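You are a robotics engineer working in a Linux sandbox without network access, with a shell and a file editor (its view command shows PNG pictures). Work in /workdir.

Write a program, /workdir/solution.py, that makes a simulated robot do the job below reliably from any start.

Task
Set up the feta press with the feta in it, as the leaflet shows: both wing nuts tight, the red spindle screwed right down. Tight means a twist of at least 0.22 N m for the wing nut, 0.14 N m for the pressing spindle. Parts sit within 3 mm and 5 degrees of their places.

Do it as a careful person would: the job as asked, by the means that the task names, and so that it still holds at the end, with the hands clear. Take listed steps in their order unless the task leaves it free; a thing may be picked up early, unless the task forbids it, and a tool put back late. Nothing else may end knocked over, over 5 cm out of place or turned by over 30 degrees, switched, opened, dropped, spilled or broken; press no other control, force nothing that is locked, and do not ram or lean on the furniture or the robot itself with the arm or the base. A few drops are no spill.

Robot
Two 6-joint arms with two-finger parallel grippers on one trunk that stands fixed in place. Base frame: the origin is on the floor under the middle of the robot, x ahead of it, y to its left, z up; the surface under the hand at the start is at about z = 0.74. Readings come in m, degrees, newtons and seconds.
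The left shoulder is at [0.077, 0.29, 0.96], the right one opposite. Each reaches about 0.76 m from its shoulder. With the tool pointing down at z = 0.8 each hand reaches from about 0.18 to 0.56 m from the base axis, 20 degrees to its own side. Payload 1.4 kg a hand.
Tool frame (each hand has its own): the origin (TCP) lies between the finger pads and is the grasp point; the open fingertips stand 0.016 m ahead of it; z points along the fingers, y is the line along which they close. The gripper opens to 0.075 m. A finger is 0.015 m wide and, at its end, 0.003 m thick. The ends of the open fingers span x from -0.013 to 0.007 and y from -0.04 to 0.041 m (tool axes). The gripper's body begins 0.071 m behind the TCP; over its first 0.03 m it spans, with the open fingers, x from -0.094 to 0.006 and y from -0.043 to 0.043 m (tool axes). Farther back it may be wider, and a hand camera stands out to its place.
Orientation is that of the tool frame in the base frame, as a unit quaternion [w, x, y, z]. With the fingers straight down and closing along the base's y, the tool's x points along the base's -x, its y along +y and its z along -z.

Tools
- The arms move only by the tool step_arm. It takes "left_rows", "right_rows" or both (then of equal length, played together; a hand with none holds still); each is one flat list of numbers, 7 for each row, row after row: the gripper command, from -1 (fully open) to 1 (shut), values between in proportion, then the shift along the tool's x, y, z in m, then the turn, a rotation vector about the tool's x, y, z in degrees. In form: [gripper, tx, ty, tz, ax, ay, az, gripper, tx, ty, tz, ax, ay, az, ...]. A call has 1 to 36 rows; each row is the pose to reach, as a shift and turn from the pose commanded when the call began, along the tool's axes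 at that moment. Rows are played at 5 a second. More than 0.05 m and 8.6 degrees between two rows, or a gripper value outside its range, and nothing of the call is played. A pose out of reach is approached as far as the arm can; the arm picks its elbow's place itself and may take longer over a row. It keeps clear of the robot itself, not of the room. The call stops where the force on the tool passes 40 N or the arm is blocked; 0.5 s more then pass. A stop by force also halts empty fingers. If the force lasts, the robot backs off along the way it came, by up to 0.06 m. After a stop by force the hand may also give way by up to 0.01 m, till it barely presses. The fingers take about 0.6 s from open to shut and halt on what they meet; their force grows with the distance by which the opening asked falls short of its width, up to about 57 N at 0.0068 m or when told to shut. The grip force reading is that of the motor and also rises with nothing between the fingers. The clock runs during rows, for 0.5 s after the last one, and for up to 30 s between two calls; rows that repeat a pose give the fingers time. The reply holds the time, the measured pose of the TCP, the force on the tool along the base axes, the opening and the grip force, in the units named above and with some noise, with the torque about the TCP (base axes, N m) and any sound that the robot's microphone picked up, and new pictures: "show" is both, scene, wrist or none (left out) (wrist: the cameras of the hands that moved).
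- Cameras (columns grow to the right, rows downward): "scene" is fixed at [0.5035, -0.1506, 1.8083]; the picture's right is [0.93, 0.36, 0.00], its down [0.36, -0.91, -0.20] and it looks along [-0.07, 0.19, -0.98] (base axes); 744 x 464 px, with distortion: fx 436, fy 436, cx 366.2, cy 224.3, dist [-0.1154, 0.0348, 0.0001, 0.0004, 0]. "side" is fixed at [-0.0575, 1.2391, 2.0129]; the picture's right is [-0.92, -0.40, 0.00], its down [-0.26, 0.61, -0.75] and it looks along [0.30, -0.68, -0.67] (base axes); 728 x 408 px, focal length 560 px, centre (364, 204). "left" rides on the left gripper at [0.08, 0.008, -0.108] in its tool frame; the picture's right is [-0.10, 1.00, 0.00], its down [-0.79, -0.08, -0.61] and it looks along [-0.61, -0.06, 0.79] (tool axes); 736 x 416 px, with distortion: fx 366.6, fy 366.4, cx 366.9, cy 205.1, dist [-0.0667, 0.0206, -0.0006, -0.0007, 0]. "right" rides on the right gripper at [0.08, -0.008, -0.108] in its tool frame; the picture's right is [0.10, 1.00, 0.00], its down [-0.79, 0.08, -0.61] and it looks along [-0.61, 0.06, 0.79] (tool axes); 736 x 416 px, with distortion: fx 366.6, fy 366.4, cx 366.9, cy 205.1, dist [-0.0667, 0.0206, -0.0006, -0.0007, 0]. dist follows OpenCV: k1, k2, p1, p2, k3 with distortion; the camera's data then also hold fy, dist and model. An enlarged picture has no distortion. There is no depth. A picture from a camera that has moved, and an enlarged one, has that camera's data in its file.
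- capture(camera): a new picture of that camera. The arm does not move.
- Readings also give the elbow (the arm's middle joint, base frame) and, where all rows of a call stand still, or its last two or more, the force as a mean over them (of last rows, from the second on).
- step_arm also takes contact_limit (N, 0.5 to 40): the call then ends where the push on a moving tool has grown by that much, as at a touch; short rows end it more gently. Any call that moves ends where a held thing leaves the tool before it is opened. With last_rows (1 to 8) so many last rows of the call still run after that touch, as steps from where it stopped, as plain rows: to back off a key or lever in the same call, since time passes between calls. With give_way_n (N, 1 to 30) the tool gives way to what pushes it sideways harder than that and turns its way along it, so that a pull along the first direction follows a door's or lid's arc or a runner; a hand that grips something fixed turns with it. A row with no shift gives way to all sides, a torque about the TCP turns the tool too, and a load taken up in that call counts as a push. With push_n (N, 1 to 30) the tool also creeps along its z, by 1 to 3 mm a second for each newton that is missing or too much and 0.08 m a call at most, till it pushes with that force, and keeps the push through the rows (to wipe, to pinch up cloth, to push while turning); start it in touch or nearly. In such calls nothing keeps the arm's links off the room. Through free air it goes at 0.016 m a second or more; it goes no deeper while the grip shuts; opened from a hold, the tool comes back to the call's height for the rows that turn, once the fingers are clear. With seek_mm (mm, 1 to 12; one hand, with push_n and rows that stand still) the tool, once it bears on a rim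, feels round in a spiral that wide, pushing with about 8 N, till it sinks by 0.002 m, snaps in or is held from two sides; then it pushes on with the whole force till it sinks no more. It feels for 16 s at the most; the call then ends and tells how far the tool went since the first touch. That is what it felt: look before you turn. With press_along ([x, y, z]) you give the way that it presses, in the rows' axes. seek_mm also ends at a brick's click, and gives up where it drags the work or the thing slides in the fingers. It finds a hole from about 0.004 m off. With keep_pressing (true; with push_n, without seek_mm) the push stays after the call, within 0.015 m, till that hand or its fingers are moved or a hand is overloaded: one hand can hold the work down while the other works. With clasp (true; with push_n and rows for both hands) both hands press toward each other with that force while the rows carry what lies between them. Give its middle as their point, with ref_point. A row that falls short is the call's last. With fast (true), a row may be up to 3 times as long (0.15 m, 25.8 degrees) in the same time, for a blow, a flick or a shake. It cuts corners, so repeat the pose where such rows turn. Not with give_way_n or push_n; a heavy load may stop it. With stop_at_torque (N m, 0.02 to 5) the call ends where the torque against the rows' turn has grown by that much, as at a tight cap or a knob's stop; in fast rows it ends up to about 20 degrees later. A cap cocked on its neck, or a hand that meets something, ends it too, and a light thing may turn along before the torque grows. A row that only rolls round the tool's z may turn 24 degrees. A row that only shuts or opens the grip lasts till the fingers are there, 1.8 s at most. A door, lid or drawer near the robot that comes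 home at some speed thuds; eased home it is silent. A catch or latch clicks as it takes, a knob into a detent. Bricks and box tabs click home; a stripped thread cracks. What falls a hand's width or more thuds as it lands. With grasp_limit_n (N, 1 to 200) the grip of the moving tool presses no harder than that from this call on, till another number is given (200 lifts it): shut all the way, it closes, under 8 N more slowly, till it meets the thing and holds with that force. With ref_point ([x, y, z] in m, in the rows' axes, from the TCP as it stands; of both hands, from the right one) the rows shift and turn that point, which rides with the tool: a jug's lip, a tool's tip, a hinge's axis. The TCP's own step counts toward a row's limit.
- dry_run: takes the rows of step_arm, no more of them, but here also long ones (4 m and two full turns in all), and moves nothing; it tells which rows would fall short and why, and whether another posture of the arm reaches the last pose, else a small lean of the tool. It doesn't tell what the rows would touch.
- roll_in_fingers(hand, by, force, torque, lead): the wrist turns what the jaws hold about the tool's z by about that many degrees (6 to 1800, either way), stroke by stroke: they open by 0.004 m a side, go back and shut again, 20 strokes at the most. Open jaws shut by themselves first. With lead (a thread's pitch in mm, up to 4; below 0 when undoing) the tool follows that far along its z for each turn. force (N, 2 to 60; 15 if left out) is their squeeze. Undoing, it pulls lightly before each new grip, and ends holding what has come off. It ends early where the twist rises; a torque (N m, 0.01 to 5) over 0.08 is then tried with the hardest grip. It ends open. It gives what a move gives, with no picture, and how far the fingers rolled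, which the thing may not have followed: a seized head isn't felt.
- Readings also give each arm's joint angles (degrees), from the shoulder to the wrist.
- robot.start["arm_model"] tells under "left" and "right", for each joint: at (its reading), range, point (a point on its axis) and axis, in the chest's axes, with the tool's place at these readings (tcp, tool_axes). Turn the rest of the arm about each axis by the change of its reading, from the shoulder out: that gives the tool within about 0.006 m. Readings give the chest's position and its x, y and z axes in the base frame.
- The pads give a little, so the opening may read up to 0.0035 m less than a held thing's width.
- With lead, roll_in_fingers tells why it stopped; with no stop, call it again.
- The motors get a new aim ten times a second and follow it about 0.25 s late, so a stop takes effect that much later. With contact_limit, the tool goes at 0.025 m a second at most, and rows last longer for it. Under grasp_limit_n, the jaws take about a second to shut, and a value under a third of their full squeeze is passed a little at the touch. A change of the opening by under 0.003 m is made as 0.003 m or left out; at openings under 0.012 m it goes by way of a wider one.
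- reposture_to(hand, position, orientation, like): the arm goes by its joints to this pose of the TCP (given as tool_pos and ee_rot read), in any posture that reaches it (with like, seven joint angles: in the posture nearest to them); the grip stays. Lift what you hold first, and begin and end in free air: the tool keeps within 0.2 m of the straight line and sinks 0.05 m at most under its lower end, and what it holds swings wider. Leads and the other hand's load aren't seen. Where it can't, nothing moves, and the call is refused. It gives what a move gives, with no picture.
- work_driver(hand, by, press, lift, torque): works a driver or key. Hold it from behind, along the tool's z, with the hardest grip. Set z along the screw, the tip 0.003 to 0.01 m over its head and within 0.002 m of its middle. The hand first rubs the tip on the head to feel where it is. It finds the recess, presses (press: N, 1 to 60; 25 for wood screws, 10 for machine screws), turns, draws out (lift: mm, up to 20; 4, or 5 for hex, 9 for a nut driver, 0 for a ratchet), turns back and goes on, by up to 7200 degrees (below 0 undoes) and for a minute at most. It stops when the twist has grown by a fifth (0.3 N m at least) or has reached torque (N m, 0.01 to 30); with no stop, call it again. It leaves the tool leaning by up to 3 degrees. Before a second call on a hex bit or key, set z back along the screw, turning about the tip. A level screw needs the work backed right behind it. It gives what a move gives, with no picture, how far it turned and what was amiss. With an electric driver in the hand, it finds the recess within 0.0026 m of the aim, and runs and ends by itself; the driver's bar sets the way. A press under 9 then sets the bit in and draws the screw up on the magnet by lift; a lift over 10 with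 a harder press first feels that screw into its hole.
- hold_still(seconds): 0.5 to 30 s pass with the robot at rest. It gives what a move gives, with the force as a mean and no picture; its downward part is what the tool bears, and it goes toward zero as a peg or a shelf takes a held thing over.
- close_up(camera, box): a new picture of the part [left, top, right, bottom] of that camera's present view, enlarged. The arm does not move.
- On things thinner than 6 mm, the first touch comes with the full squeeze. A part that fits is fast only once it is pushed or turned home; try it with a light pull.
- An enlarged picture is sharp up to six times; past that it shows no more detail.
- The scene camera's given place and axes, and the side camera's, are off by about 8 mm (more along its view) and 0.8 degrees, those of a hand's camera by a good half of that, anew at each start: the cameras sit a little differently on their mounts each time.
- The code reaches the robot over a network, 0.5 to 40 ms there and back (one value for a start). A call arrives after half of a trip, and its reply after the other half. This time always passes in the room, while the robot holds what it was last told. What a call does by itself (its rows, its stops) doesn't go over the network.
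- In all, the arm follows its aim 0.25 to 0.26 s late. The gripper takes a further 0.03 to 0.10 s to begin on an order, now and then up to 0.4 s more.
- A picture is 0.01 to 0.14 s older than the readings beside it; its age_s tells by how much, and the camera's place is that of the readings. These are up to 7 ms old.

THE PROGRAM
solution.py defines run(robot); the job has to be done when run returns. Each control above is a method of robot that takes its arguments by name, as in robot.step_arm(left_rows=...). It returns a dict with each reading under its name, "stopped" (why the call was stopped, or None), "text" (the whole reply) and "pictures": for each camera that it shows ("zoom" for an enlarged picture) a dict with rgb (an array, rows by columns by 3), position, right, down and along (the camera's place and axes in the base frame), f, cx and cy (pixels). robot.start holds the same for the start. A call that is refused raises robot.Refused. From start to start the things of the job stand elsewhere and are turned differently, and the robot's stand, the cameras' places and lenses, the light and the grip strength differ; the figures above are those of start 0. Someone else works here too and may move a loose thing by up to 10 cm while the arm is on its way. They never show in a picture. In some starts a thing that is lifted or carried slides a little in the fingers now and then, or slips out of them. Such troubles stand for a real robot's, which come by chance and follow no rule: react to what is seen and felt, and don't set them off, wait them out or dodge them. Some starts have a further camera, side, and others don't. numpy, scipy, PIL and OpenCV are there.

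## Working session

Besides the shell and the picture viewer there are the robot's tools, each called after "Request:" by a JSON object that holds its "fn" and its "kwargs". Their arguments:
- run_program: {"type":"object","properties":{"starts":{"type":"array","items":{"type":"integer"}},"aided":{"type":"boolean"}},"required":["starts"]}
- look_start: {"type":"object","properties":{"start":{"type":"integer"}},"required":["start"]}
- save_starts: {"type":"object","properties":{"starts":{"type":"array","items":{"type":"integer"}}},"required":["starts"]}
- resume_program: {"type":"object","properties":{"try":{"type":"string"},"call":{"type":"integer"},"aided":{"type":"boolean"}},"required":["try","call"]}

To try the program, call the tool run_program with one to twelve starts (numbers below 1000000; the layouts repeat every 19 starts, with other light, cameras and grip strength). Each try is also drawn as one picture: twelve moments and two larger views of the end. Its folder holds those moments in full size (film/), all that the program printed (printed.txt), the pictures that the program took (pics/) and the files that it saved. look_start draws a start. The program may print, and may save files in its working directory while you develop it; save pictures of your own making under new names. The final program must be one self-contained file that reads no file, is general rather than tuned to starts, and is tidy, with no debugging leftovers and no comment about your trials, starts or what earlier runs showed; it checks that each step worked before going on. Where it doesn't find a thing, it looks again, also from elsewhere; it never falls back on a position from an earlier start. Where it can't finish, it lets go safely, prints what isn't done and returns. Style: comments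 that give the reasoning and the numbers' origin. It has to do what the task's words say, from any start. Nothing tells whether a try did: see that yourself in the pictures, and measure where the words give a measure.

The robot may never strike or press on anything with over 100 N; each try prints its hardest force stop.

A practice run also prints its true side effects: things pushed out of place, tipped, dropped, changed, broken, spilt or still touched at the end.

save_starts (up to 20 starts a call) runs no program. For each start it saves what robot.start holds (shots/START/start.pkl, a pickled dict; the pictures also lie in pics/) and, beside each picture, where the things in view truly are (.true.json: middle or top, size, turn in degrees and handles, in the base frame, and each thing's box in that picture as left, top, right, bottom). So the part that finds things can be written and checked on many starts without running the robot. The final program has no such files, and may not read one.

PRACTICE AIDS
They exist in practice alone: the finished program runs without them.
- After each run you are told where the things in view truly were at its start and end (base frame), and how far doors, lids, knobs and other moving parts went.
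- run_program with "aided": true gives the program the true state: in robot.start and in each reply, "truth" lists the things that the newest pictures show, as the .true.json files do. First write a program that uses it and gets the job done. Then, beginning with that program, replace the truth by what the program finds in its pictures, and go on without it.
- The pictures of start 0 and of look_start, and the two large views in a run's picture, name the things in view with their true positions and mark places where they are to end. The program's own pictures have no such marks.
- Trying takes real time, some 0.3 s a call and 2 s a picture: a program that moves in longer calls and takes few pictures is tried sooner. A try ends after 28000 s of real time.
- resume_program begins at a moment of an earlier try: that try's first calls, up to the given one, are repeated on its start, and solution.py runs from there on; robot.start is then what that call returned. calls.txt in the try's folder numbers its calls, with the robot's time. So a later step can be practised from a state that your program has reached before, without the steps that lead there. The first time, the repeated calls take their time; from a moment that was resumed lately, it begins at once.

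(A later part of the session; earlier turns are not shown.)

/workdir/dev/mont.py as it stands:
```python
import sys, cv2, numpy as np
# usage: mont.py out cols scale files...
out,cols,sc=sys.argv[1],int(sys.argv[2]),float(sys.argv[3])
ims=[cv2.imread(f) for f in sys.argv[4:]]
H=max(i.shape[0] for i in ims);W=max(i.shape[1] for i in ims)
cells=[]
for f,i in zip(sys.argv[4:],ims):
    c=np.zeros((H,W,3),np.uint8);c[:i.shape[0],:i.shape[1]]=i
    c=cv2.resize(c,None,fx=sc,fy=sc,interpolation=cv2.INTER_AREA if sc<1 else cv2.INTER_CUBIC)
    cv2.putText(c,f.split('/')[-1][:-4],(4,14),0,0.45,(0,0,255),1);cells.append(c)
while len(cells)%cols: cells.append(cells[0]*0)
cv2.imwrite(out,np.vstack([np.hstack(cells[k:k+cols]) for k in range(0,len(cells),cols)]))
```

View /tmp/m.jpg

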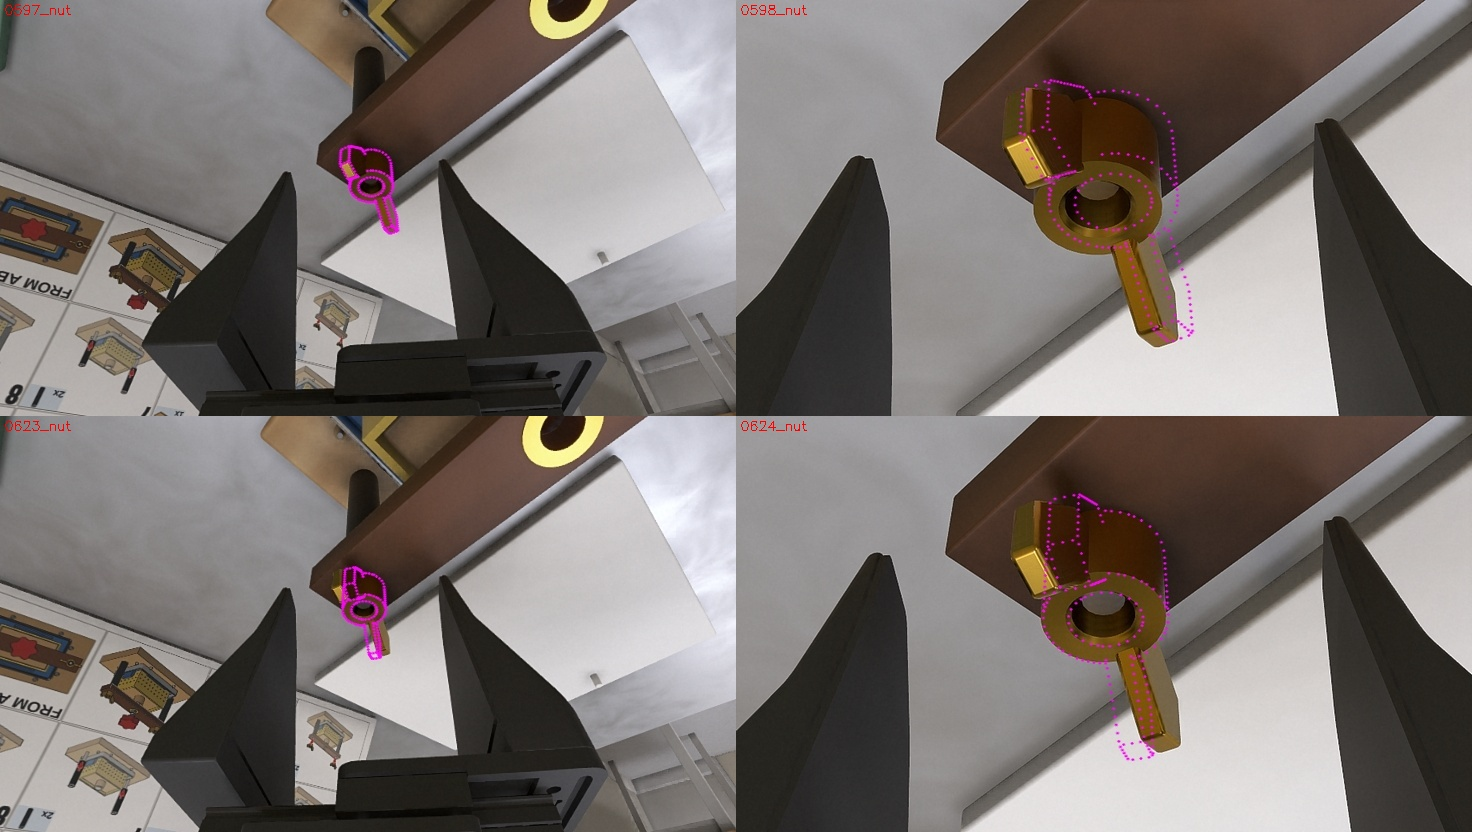

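```bash
cd /workdir; dev/lg 032_start52 405 480 170 | grep  "q \[\|aim\|steer" | cut -c1-150; python3 dev/mont.py /tmp/m.jpg 2 1 runs/032_start52/ov/0418_nut.jpg  runs/032_start52/ov/0472_nut.jpg runs/032_start52/ov/0484_nut.jpg runs/032_start52/ov/0498_nut.jpg
```

```text
 405 549.2 step r 5 p [299. 153.3 922.] q [57 52 43 72 27 -57] w41.0 g30 F [1.58, 2.15, 0.17] M [0.03, -0.02, 0.02] 
 407 549.2 aim [-2.6 0.2 22. 0.4 0.3 1.] stray 2.8 infingers [-0.2 -0.1 -1. -0.1 -0.7 -0.1]
 408 550.5 step r 2 p [301.3 152.9 910.2] q [56 53 45 70 26 -56] w41.0 g30 F [0.5, 1.5, 0.0] M [-0.04, 0.01, 0.0] 
 409 551.6 step r 2 p [301.3 153.6 903.8] q [57 52 47 68 26 -55] w41.0 g30 F [2.3, 2.1, 0.5] M [-0.01, 0.01, 0.0] 
 410 552.5 step r 2 p [300.8 153.1 908.] q [56 52 47 68 26 -56] w41.0 g30 F [1.1, 1.9, 0.1] M [0.0, 0.01, 0.01] 
 411 553.4 step r 2 p [301.4 153.3 908.3] q [56 52 47 68 26 -56] w41.0 g30 F [0.0, -0.7, -0.5] M [0.0, 0.01, 0.0] 
 411 553.4 steer miss [0.3 0.1 1.3 0. -0.1 -0.2]
 413 553.4 aim [1.7 -0.4 8. 0.1 -0.1 -0.4] stray 1.8 infingers [-0.2 -0.1 -1. -0.1 -0.8 -0.1]
 414 554.8 step r 2 p [301.6 153. 908.1] q [57 52 47 69 26 -56] w41.0 g30 F [-0.1, -1.7, -0.8] M [-0.01, 0.02, 0.0] 
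 415 555.8 step r 2 p [300.8 154.4 908.1] q [57 52 46 69 26 -56] w41.0 g30 F [-0.4, -0.3, 0.6] M [-0.01, -0.01, -0.03] 
 416 556.7 step r 2 p [299.7 153.1 905.5] q [57 52 47 68 26 -56] w41.0 g30 F [1.2, 0.2, 0.8] M [-0.01, 0.02, 0.02] 
 417 557.6 step r 2 p [300.5 154.6 908.3] q [57 52 46 69 26 -56] w41.0 g30 F [-0.8, -1.7, -0.8] M [0.01, -0.01, 0.0] 
 417 557.6 steer miss [0.2 1.1 1.3 0.1 -0.2 0.1]
 419 557.6 aim [0.6 0.9 8.6 0.1 -0. 0.2] stray 1.1 infingers [-0.2 -0.1 -1. -0.1 -0.8 -0.2]
 420 559.3 step r 2 {'contact_limit': 4} p [299.9 153.8 899.6] q [57 52 48 67 26 -56] w41.0 g30 F [-2.2, -1.8, -3.4] M [0.06, 0.03, -0.05] STOP stoppe
 421 560.3 step r 2 p [301.1 153.6 903.9] q [57 53 46 69 25 -56] w41.0 g30 F [0.1, 0.5, -0.3] M [-0.01, -0.03, 0.02] 
 422 561.2 step r 2 p [298.4 154. 907.7] q [57 52 48 68 26 -56] w41.0 g30 F [0.8, 3.0, -1.4] M [-0.01, -0.02, -0.01] 
 423 562.1 step r 2 p [299.3 155. 910.1] q [57 52 47 68 26 -56] w41.0 g30 F [-0.5, -0.3, -0.9] M [0.04, -0.02, 0.0] 
 424 563.1 step r 2 p [299.6 152.4 907.1] q [56 51 48 68 26 -56] w41.0 g30 F [0.7, 1.6, 1.1] M [-0.03, 0.01, -0.02] 
 425 564.0 step r 2 p [300.8 153.9 907.1] q [57 52 47 68 26 -56] w41.0 g30 F [-1.3, -2.5, -1.1] M [0.03, -0.01, 0.0] 
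 425 564.0 steer miss [0.9 0.2 0.1 0.1 -0.1 -0.1]
 427 564.0 aim [1. 1.4 7.2 0.4 0.3 -0.4] stray 1.8 infingers [-0.2 0. -1. -0.3 -1.3 -0.]
 428 565.4 step r 2 p [298.6 151.7 904.8] q [57 52 48 68 25 -56] w41.0 g30 F [1.5, 2.6, 0.6] M [-0.02, 0.02, -0.03] 
 429 566.4 step r 2 p [299.6 153.4 910.5] q [57 52 46 69 25 -56] w41.0 g30 F [-1.1, -2.0, -0.8] M [0.01, -0.01, -0.04] 
 430 567.3 step r 2 p [299.9 152.5 907.9] q [57 52 47 69 25 -56] w41.0 g30 F [-0.7, -0.9, 0.1] M [-0.04, -0.04, 0.0] 
 431 568.2 step r 2 p [300.1 151.5 905.6] q [57 52 47 69 25 -56] w41.0 g30 F [0.6, 0.9, -0.6] M [-0.03, -0.02, -0.01] 
 431 568.2 steer miss [0.4 -1.3 -1.4 -0.3 0.2 -0.1]
 433 568.2 aim [-0.2 -1.7 5.3 -0.1 0.4 -0.1] stray 1.7 infingers [-0.2 0.1 -1. -0.4 -1.6 0.]
 434 569.7 step r 2 p [299.4 153.5 906.4] q [57 52 47 69 25 -56] w41.0 g30 F [-1.5, -1.6, -0.6] M [0.01, 0.06, -0.02] 
 435 570.6 step r 2 p [300.7 154.3 908.] q [57 53 46 69 25 -56] w41.0 g30 F [0.0, 0.9, 0.1] M [0.02, -0.01, 0.01] 
 436 571.5 step r 2 p [299.6 152.6 904.7] q [57 52 47 69 25 -56] w41.0 g30 F [1.4, 1.9, 0.7] M [0.04, 0.03, -0.01] 
 437 572.5 step r 2 p [301.8 154.6 909.2] q [57 52 46 69 25 -56] w41.0 g30 F [-1.3, -1.6, -0.5] M [0.01, 0.02, 0.01] 
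 437 572.5 steer miss [1.7 1.4 2.1 0.4 -0.4 0.1]
 439 572.5 aim [1.8 2. 9.4 0.5 -0.2 0.1] stray 2.7 infingers [-0.3 0.1 -1. -0.4 -1.8 -0.]
 440 573.9 step r 2 p [299.9 151.5 904.5] q [57 52 47 69 25 -56] w41.0 g30 F [1.4, 1.9, -0.1] M [0.04, 0.05, 0.03] 
 441 574.8 step r 2 p [300.2 153.7 908.6] q [57 52 46 69 25 -56] w41.0 g30 F [0.7, 1.6, -0.9] M [0.0, 0.0, -0.04] 
 442 575.7 step r 2 p [299.2 152. 905.7] q [57 52 47 68 25 -56] w41.0 g30 F [0.9, 1.8, -0.2] M [-0.01, 0.02, 0.0] 
 443 576.7 step r 2 p [300.7 154.4 909.2] q [57 52 46 69 25 -56] w41.0 g30 F [-0.8, -2.3, -0.5] M [0.01, -0.01, 0.01] 
 443 576.7 steer miss [0.7 1.6 2.2 0.3 -0.1 -0.1]
 445 576.7 aim [1.2 1.3 9.2 0.4 0. -0.1] stray 1.7 infingers [-0.3 0.1 -1. -0.5 -2. 0.]
 446 578.4 step r 2 {'contact_limit': 4} p [299.8 153.6 900.1] q [57 52 48 67 25 -56] w41.0 g30 F [-2.5, -2.8, -1.1] M [0.03, -0.01, 0.0] STOP stopped
 447 579.4 step r 2 p [299.9 153.9 907.3] q [57 52 47 69 25 -56] w41.0 g30 F [-1.0, -0.7, -0.5] M [-0.04, 0.0, -0.02] 
 448 580.3 step r 2 p [300.8 153.3 908.4] q [57 53 45 70 25 -56] w41.0 g30 F [-2.0, -1.8, -0.1] M [-0.01, -0.02, -0.06] 
 449 581.2 step r 2 p [300.6 151.4 904.2] q [57 52 47 69 25 -56] w41.0 g30 F [1.5, 2.5, 0.3] M [0.04, -0.05, -0.02] 
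 450 582.2 step r 2 p [302. 154.1 909.1] q [57 52 45 69 24 -56] w41.0 g30 F [0.0, -0.8, -0.6] M [0.02, 0.0, -0.01] 
 451 583.1 step r 2 p [301.7 153.6 907.8] q [57 53 45 70 24 -56] w41.0 g30 F [-0.9, -0.9, -0.2] M [0.03, 0.01, -0.03] 
 451 583.1 steer miss [0.2 0.4 0.7 -0.2 -0.2 0.1]
 453 583.1 aim [2.6 0.1 7.5 -0.3 0. -0.1] stray 2.6 infingers [-0.1 0.1 -1. -0.7 -2. 0.1]
 454 584.8 step r 2 {'contact_limit': 4} p [300.4 153.4 900.] q [57 52 48 68 25 -56] w41.0 g30 F [-1.4, -2.9, -2.5] M [0.0, 0.01, 0.02] STOP stopped i
 455 585.8 step r 2 p [301.2 152.4 904.5] q [57 53 45 70 25 -56] w41.0 g30 F [-0.1, -0.4, -0.6] M [-0.01, 0.02, 0.02] 
 456 586.7 step r 2 p [300.5 154.4 907.7] q [57 53 46 69 25 -56] w41.0 g30 F [0.0, -0.4, -0.9] M [0.04, 0.01, 0.02] 
 457 587.6 step r 2 p [299.4 155.5 908.9] q [57 53 45 69 24 -56] w41.0 g30 F [0.3, -0.8, -0.3] M [0.02, 0.0, -0.01] 
 458 588.6 step r 2 p [299.1 155.8 907.] q [57 52 46 69 24 -56] w41.0 g30 F [0.9, 0.4, 0.3] M [-0.01, 0.01, 0.03] 
 459 589.5 step r 2 p [298.9 155.5 906.2] q [57 53 46 69 24 -56] w41.0 g30 F [0.9, 0.6, -0.4] M [-0.01, 0.0, 0.0] 
 459 589.5 steer miss [-0.4 0.5 -1. -0. -0. 0.1]
 461 589.5 aim [-0.9 2.1 5.7 0.3 0.1 0.2] stray 2.3 infingers [-0.2 0.1 -0.9 -0.7 -2.4 -0.1]
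 462 591.0 step r 2 {'contact_limit': 4} p [298.3 154.7 903.1] q [57 52 48 68 24 -56] w41.0 g30 F [-1.0, -2.9, -1.7] M [0.03, 0.0, 0.05] STOP stopped 
 463 592.0 step r 2 p [299.3 156.5 910.8] q [57 52 45 69 25 -56] w41.0 g30 F [-1.2, -2.5, -0.8] M [0.04, -0.02, -0.03] 
 464 592.9 step r 2 p [297.7 153.8 906.8] q [57 52 46 69 24 -55] w41.0 g30 F [1.1, 0.8, 0.2] M [0.02, -0.02, 0.0] 
 464 592.9 steer miss [-0.2 0.3 -0.4 0. 0.4 -0.2]
 466 592.9 aim [-1.9 0.5 6.6 0.2 0.4 -0.2] stray 2.0 infingers [-0.2 0.1 -0.9 -0.7 -2.6 -0.2]
 467 594.4 step r 2 {'contact_limit': 4} p [297.3 153.2 903.7] q [57 52 48 68 24 -55] w41.0 g30 F [-0.5, -1.1, -0.3] M [0.01, -0.01, -0.01] STOP stopp
 468 595.4 step r 2 p [297.7 153.8 911.2] q [57 52 46 70 24 -55] w41.0 g29 F [0.4, 2.0, -0.2] M [0.02, 0.01, -0.02] 
 469 596.4 step r 2 p [298. 150.9 906.2] q [57 52 46 70 24 -56] w41.0 g30 F [0.2, 0.9, -0.2] M [-0.02, 0.0, 0.0] 
 470 597.3 step r 2 p [299. 151. 904.4] q [57 52 47 69 24 -56] w41.0 g30 F [1.5, 1.0, -0.5] M [-0.06, -0.01, 0.0] 
 471 598.2 step r 2 p [299.5 151.8 907.9] q [57 52 46 69 24 -56] w41.0 g29 F [-0.2, -0.6, -0.2] M [0.0, -0.01, -0.01] 
 471 598.2 steer miss [0.1 0.2 0.6 0.1 -0.1 0.1]
 473 598.2 aim [-0.7 -1.4 7.5 0.1 -0.2 0.] stray 1.6 infingers [-0.2 0.1 -1. -0.7 -2.6 -0.2]
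 474 600.0 step r 2 {'contact_limit': 4} p [299.1 152.6 899.8] q [57 52 49 67 24 -56] w41.0 g30 F [-1.2, -0.8, -3.1] M [-0.03, 0.03, -0.02] STOP stopp
 475 600.9 step r 2 p [299.3 151.8 904.8] q [57 52 47 69 24 -56] w41.0 g30 F [0.2, 0.2, -1.0] M [-0.01, -0.04, -0.02] 
 476 603.5 hold l 0 {'seconds': 2} p [103.8 545.1 1003.5] q [81 6 94 81 0 1] w23.0 g0 F [-0.12, -0.01, 0.1] M [-0.02, -0.01, 0.05] 
 477 606.9 step r 13 p [356. 69.7 835.8] q [53 59 50 71 3 -50] w41.0 g30 F [-0.7, -0.4, -0.1] M [-0.01, -0.01, 0.05] 
 478 608.5 step r 4 {'contact_limit': 4} p [355.3 68.3 819.7] q [53 59 54 67 3 -50] w41.0 g30 F [-0.5, -0.7, -0.4] M [-0.02, -0.03, -0.02] STOP stoppe
 479 609.5 step r 1 p [354.2 66.3 820.3] q [53 59 53 68 3 -50] w74.6 g0 F [-1.69, -1.57, 3.17] M [0.45, -0.36, 0.12] 
 480 610.4 step r 2 p [354.8 67.1 857.4] q [53 57 48 75 3 -50] w74.9 g0 F [0.0, -0.2, -0.6] M [0.0, 0.01, 0.03] 
```

View /tmp/m.jpg

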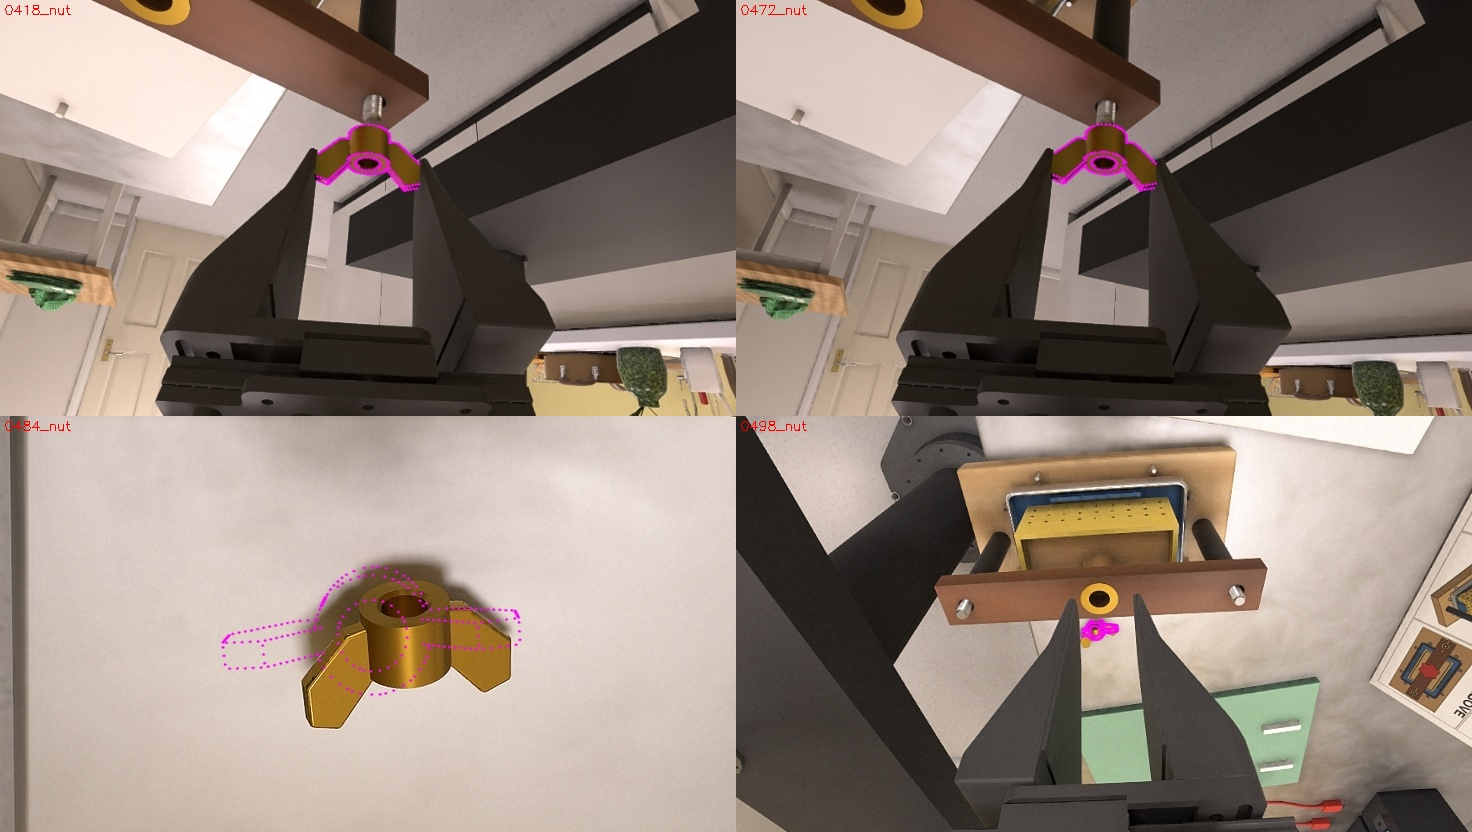

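```bash
cd /workdir; cat solution.py; wc -l dev/src/*.py; ls runs | tail -12; cat dev/dv.py
```

```text
import sys; sys.path.insert(0,'/workdir/dev')
import dv
def run(robot): dv.main(robot)
    79 dev/src/p00_head.py
   133 dev/src/p10_shape.py
    96 dev/src/p20_parts.py
   236 dev/src/p30_picture.py
   287 dev/src/p40_world.py
   103 dev/src/p50_survey.py
   247 dev/src/p60_plan.py
   367 dev/src/p70_rig.py
   252 dev/src/p80_handle.py
   112 dev/src/p82_drag.py
   129 dev/src/p85_screw.py
   110 dev/src/p90_job.py
  2151 total
030_start30
030_start33
031_start19
031_start25
031_start31
031_start33
032_start22
032_start28
032_start38
032_start44
032_start48
032_start52
"""Development wrapper: logging, truth, checkpoints."""
import sys,os,time,pickle,glob,traceback,functools
import lib
from lib import *
np.set_printoptions(suppress=True,linewidth=220,precision=1)
KIND={'press base':'base','drip tray':'tray','drain plate':'drain','cheese mould':'mould','feta block':'feta','pressing plate':'plate','spacer tube':'tube','cross bar':'bar','wing nut':'nut','pressing spindle':'spindle','green prep board':'green board','white prep board':'white board'}
S=dict(n=0,t=0,f=None,pic=0,depth=0)
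def log(*a):
    if S['f'] is None: S['f']=open('log.txt','w',buffering=1)
    print('%4d %6.1f'%(S['n'],S['t'])+' '*S['depth'],*a,file=S['f'])
def mm(d): return np.r_[d[:3]/MM,d[3:]/DEG]
def overlay(w,pic,cam,name,things=None,scale=1):
    im=pic.rgb[:,:,::-1].copy()
    for t in things or w.things:
        if t.shape is None or (things is None and t.kind in('cradle','peg')): continue
        s=Sight(pic,cam.T,t.shape,t.T,w.blockers(t,cam))
        if len(s.edge):
            for u in s.pixels: cv2.circle(im,(int(u[0]*16),int(u[1]*16)),12,(255,0,255),-1,cv2.LINE_AA,4)
    os.makedirs('ov',exist_ok=True); cv2.imwrite('ov/'+name+'.jpg',cv2.resize(im,None,fx=scale,fy=scale,interpolation=cv2.INTER_AREA))
def patch(cls,name):
    def deco(f):
        old=getattr(cls,name)
        @functools.wraps(old)
        def new(*a,**k): return f(old,*a,**k)
        setattr(cls,name,new)
    return deco
@patch(Rig,'call')
def _(old,s,control,**a):
    S['n']+=1; before={x.hand:x.read for x in s.arms}
    try: r=old(s,control,**a)
    except Exception as e:
        log('REFUSED',control,e); raise
    S['t']=r.get('time_s',S['t']); S['last']=r
    if 'truth' in r and r['truth']: S['truth']=r['truth']
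    if control not in('capture','close_up'):
        with open('moves.pkl','ab') as f: pickle.dump((S['n'],control,a,before,{k:v for k,v in r.items() if k not in('pictures','truth')}),f)
        hs=[h for h in HANDS if h+'_rows' in a] or [a.get('hand','left')]
        for h in hs:
            arm=s.world.arms[h]; o={k:v for k,v in a.items() if not k.endswith('rows')}
            log(control[:4],h[0],len(a.get(h+'_rows',[]))//7,o or '','p',arm.T[:3,3]/MM,'q',arm.q.round().astype(int),'w%.1f g%.0f'%(arm.width/MM,arm.squeeze),'F',r.get(h+'_mean force',r[h+'_wrist_force']),'M',r[h+'_torque'],('STOP '+str(r['stopped']).replace('the force on the tool changed by as much as was asked','touch')[:110]) if r['stopped'] else '')
        extra=[l for l in r['text'].split('\n') if not l.startswith(('time_s','left_','right_','chest','truth','left joints allow','right joints allow','stopped in row')) and l.strip()]
        if extra: log('   text:',' | '.join(extra)[:500])
    return r
FITS=[]
@patch(Fit,'__init__')
def _(old,s,*a,**k):
    old(s,*a,**k); FITS.append(s); del FITS[:-5]
@patch(Rig,'measure')
def _(old,s,thing,picture,camera,*slacks,**kw):
    FITS.clear(); w=s.world; T0=inv(camera.T)@thing.T; L0=thing.T; r=old(s,thing,picture,camera,*slacks,**kw)
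    if r is not None:
        d=gap(L0,thing.T if False else camera.T@T0); d=gap(camera.T@T0,thing.T); c=np.sqrt(np.diag(w.doubt(thing,camera)))
        log('  see',thing.kind,camera.kind,'f%d'%picture.f[0],r,' '.join('[%.2f %.2f n%d]'%(f.support,f.tint,len(f.sight.edge)) for f in FITS),'d',mm(d),'sd',mm(c))
        if S.get('ov',1) and (slacks or r is False) and camera.kind!='scene': overlay(w,picture,camera,'%04d_%s'%(S['n'],thing.kind.replace(' ','')),[thing])
    elif slacks: log('  see',thing.kind,'out of sight')
    return r
@patch(Rig,'steer')
def _(old,s,arm,T,within=MM):
    old(s,arm,T,within); log('  steer miss',mm(gap(T,arm.T)))
@patch(Rig,'route')
def _(old,s,arm,goal):
    t=time.process_time(); r=old(s,arm,goal); log('  route rows',len(r),'cpu %.1f'%(time.process_time()-t)); return r
def trace(cls,*names):
    for name in names:
        def f(old,s,*a,name=name,**k):
            log('>>',name,*[getattr(x,'kind',None) or getattr(x,'hand','') for x in a]); S['depth']+=1
            try: return old(s,*a,**k)
            except Trouble as e:
                log('!!',name,e); raise
            finally: S['depth']-=1
        patch(cls,name)(f)
trace(Hands,'take','hover','insert','release','shed','set_down','line_up'); trace(Surveyor,'calibrate','survey','find_again','search')
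@patch(lib,'next_leg')
def _(old,world,thing,seats,known=()):
    t=time.process_time(); r=old(world,thing,seats,known)
    if r: log('leg',thing.kind,r[0].hand,'grasp',r[1][:3,3]/MM,'z',r[1][:3,2].round(2).tolist(),'y',r[1][:3,1].round(2).tolist(),'direct' if r[3] in seats else 'via %s'%(r[3].T[:3,3]/MM),'cpu %.1f'%(time.process_time()-t))
    return r
def compare(w,truth):
    out=[]
    for t in w.things:
        c=apply(t.T,t.shape.middle); e=[c-o['centre'] for o in truth if KIND.get(o['name'])==t.kind]
        if e: out.append('%s %s'%(t.kind,(min(e,key=np.linalg.norm)/MM).round().astype(int)))
    return ' '.join(out)
def save(rig,name):
    r=rig.robot; rig.robot=None; pickle.dump((rig,S['n']),open('ck_%s.pkl'%name,'wb')); rig.robot=r; log('CHECKPOINT',name,'after call',S['n'])
def resume(robot):
    """the checkpoint whose time and readings match robot.start"""
    if robot.start['time_s']==0: return None,None
    k=os.getcwd().split('start')[-1]; best=None
    for f in sorted(glob.glob('/workdir/runs/*_start%s/ck_*.pkl'%k),reverse=True):
        try: rig,n=pickle.load(open(f,'rb'))
        except Exception: continue
        e=max(np.linalg.norm(a.read[:3,3]-robot.start[a.hand+'_tool_pos']) for a in rig.arms)+abs(getattr(rig,'_t',0)-robot.start['time_s'])*1e-4
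        if best is None or e<best[0]-1e-7: best=e,rig,n,f
    e,rig,n,f=best
    for t in rig.world.members:
        if getattr(t,'kind',None) in SHAPES: t.shape=SHAPES[t.kind]
    rig.robot=robot; S['n']=n; log('resumed',f,e); return rig,f.split('ck_')[-1][:-4]
_save=save
def save(rig,name): rig._t=S['t']; _save(rig,name)
trace(Job,'stack','recover')
def report(R):
    w=R.world; b=w.base
    return ' '.join('%s%s'%(t.kind[:3],np.r_[t.local[:3,3]/MM,wrap(yaw_of(t.local),180)].round(1).tolist()) for t in w.things if t.parent is b)
trace(Fitter,'start_thread','screw_down')
@patch(Fitter,'stroke')
def _(old,s,arm,thing,side,**k):
    q=arm.q[5]; r=old(s,arm,thing,side,**k); log('### stroke roll %.0f..%.0f lean %.0f z %.1f'%(q,arm.q[5],angle_between(arm.T[:3,2],-Z),thing.local[2,3]/MM),r); return r
trace(Hauler,'drag'); trace(Job,'find_on_press'); trace(Surveyor,'take_stock')
@patch(lib,'plan_drag')
def _(old,world):
    r=old(world); log('plan_drag',r[0].hand,'grasp',r[1][:3,3]/MM,'z',r[1][:3,2].round(2).tolist(),'from',world.base.T[:2,3]/MM,'%.0f'%yaw_of(world.base.T),'to',r[3][-1][:2,3]/MM,'%.0f'%yaw_of(r[3][-1]),'stretch %.3f'%stretch(*flat(r[3][-1]))); return r
@patch(Job,'persist')
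def _(old,s,step,*a,**k):
    name=step.__name__
    if name=='mount' and not S.get('first'): save(s,'%s%s'%(a[0].kind,a[1] or ''))
    S['first']=False
    if name=='mount' and S.get('until')==a[0].kind: raise Trouble('(until)')
    return old(s,step,*a,**k)
@patch(Job,'recover')
def _(old,s,trouble,again):
    S.setdefault('troubles',[]).append('%d:%s'%(S['n'],str(trouble).replace('the ','')[:42])); log('TROUBLE',trouble); return old(s,trouble,again)
@patch(Hands,'check_aim')
def _(old,s,arm,seat):
    old(s,arm,seat); log('  aim',mm(gap(seat.T,arm.held.T)),'stray %.1f'%(stray(arm.held,seat.T)/MM),'infingers',mm(gap(getattr(arm,'_g',arm.held.local),arm.held.local)))
@patch(Hands,'take')
def _(old,s,arm,thing,grasp,width):
    arm._g=inv(grasp); old(s,arm,thing,grasp,width); log('  taken',mm(gap(arm._g,thing.local)))
def true_stack():
    ts=S.get('truth') or []; b=[o for o in ts if o['name']=='press base']
    if not b: return ''
    b=b[0]; R=rot(Z,-b['yaw'])
    return ' '.join('%s%s%+.0f'%(KIND[o['name']][:3],(R@(np.array(o['centre'])-[*b['centre'][:2],TABLE])/MM).round(1).tolist(),wrap(o['yaw']-b['yaw'],180)) for o in ts if o['name'] in KIND and o is not b and np.hypot(*(np.array(o['centre'])-b['centre'])[:2])<0.1)
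@patch(Hands,'release')
def _(old,s,arm,seat):
    old(s,arm,seat)
    if seat.on: log('EST',report(s)); log('TRU',true_stack())
def main(robot,until=None):
    R,name=resume(robot); S['until']=until; t0=time.time()
    try:
        if R is None: R=Job(robot); R.prepare()
        else: S['first']=True
        R.assemble(); print('DONE',end=' ')
    except Trouble as e: print('GAVE UP',R.undone[0],e); log('GAVE UP',e)
    except Exception as e: print('CRASH',repr(e)); log(traceback.format_exc()[-1500:])
    try: R.persist(R.stand_clear,tries=3)
    except Exception as e: print('CLEAR',repr(e)); log(traceback.format_exc()[-1500:])
    log('END',report(R)); print('real %.0f cpu %.0f'%(time.time()-t0,time.process_time()),S.get('troubles',''))
```

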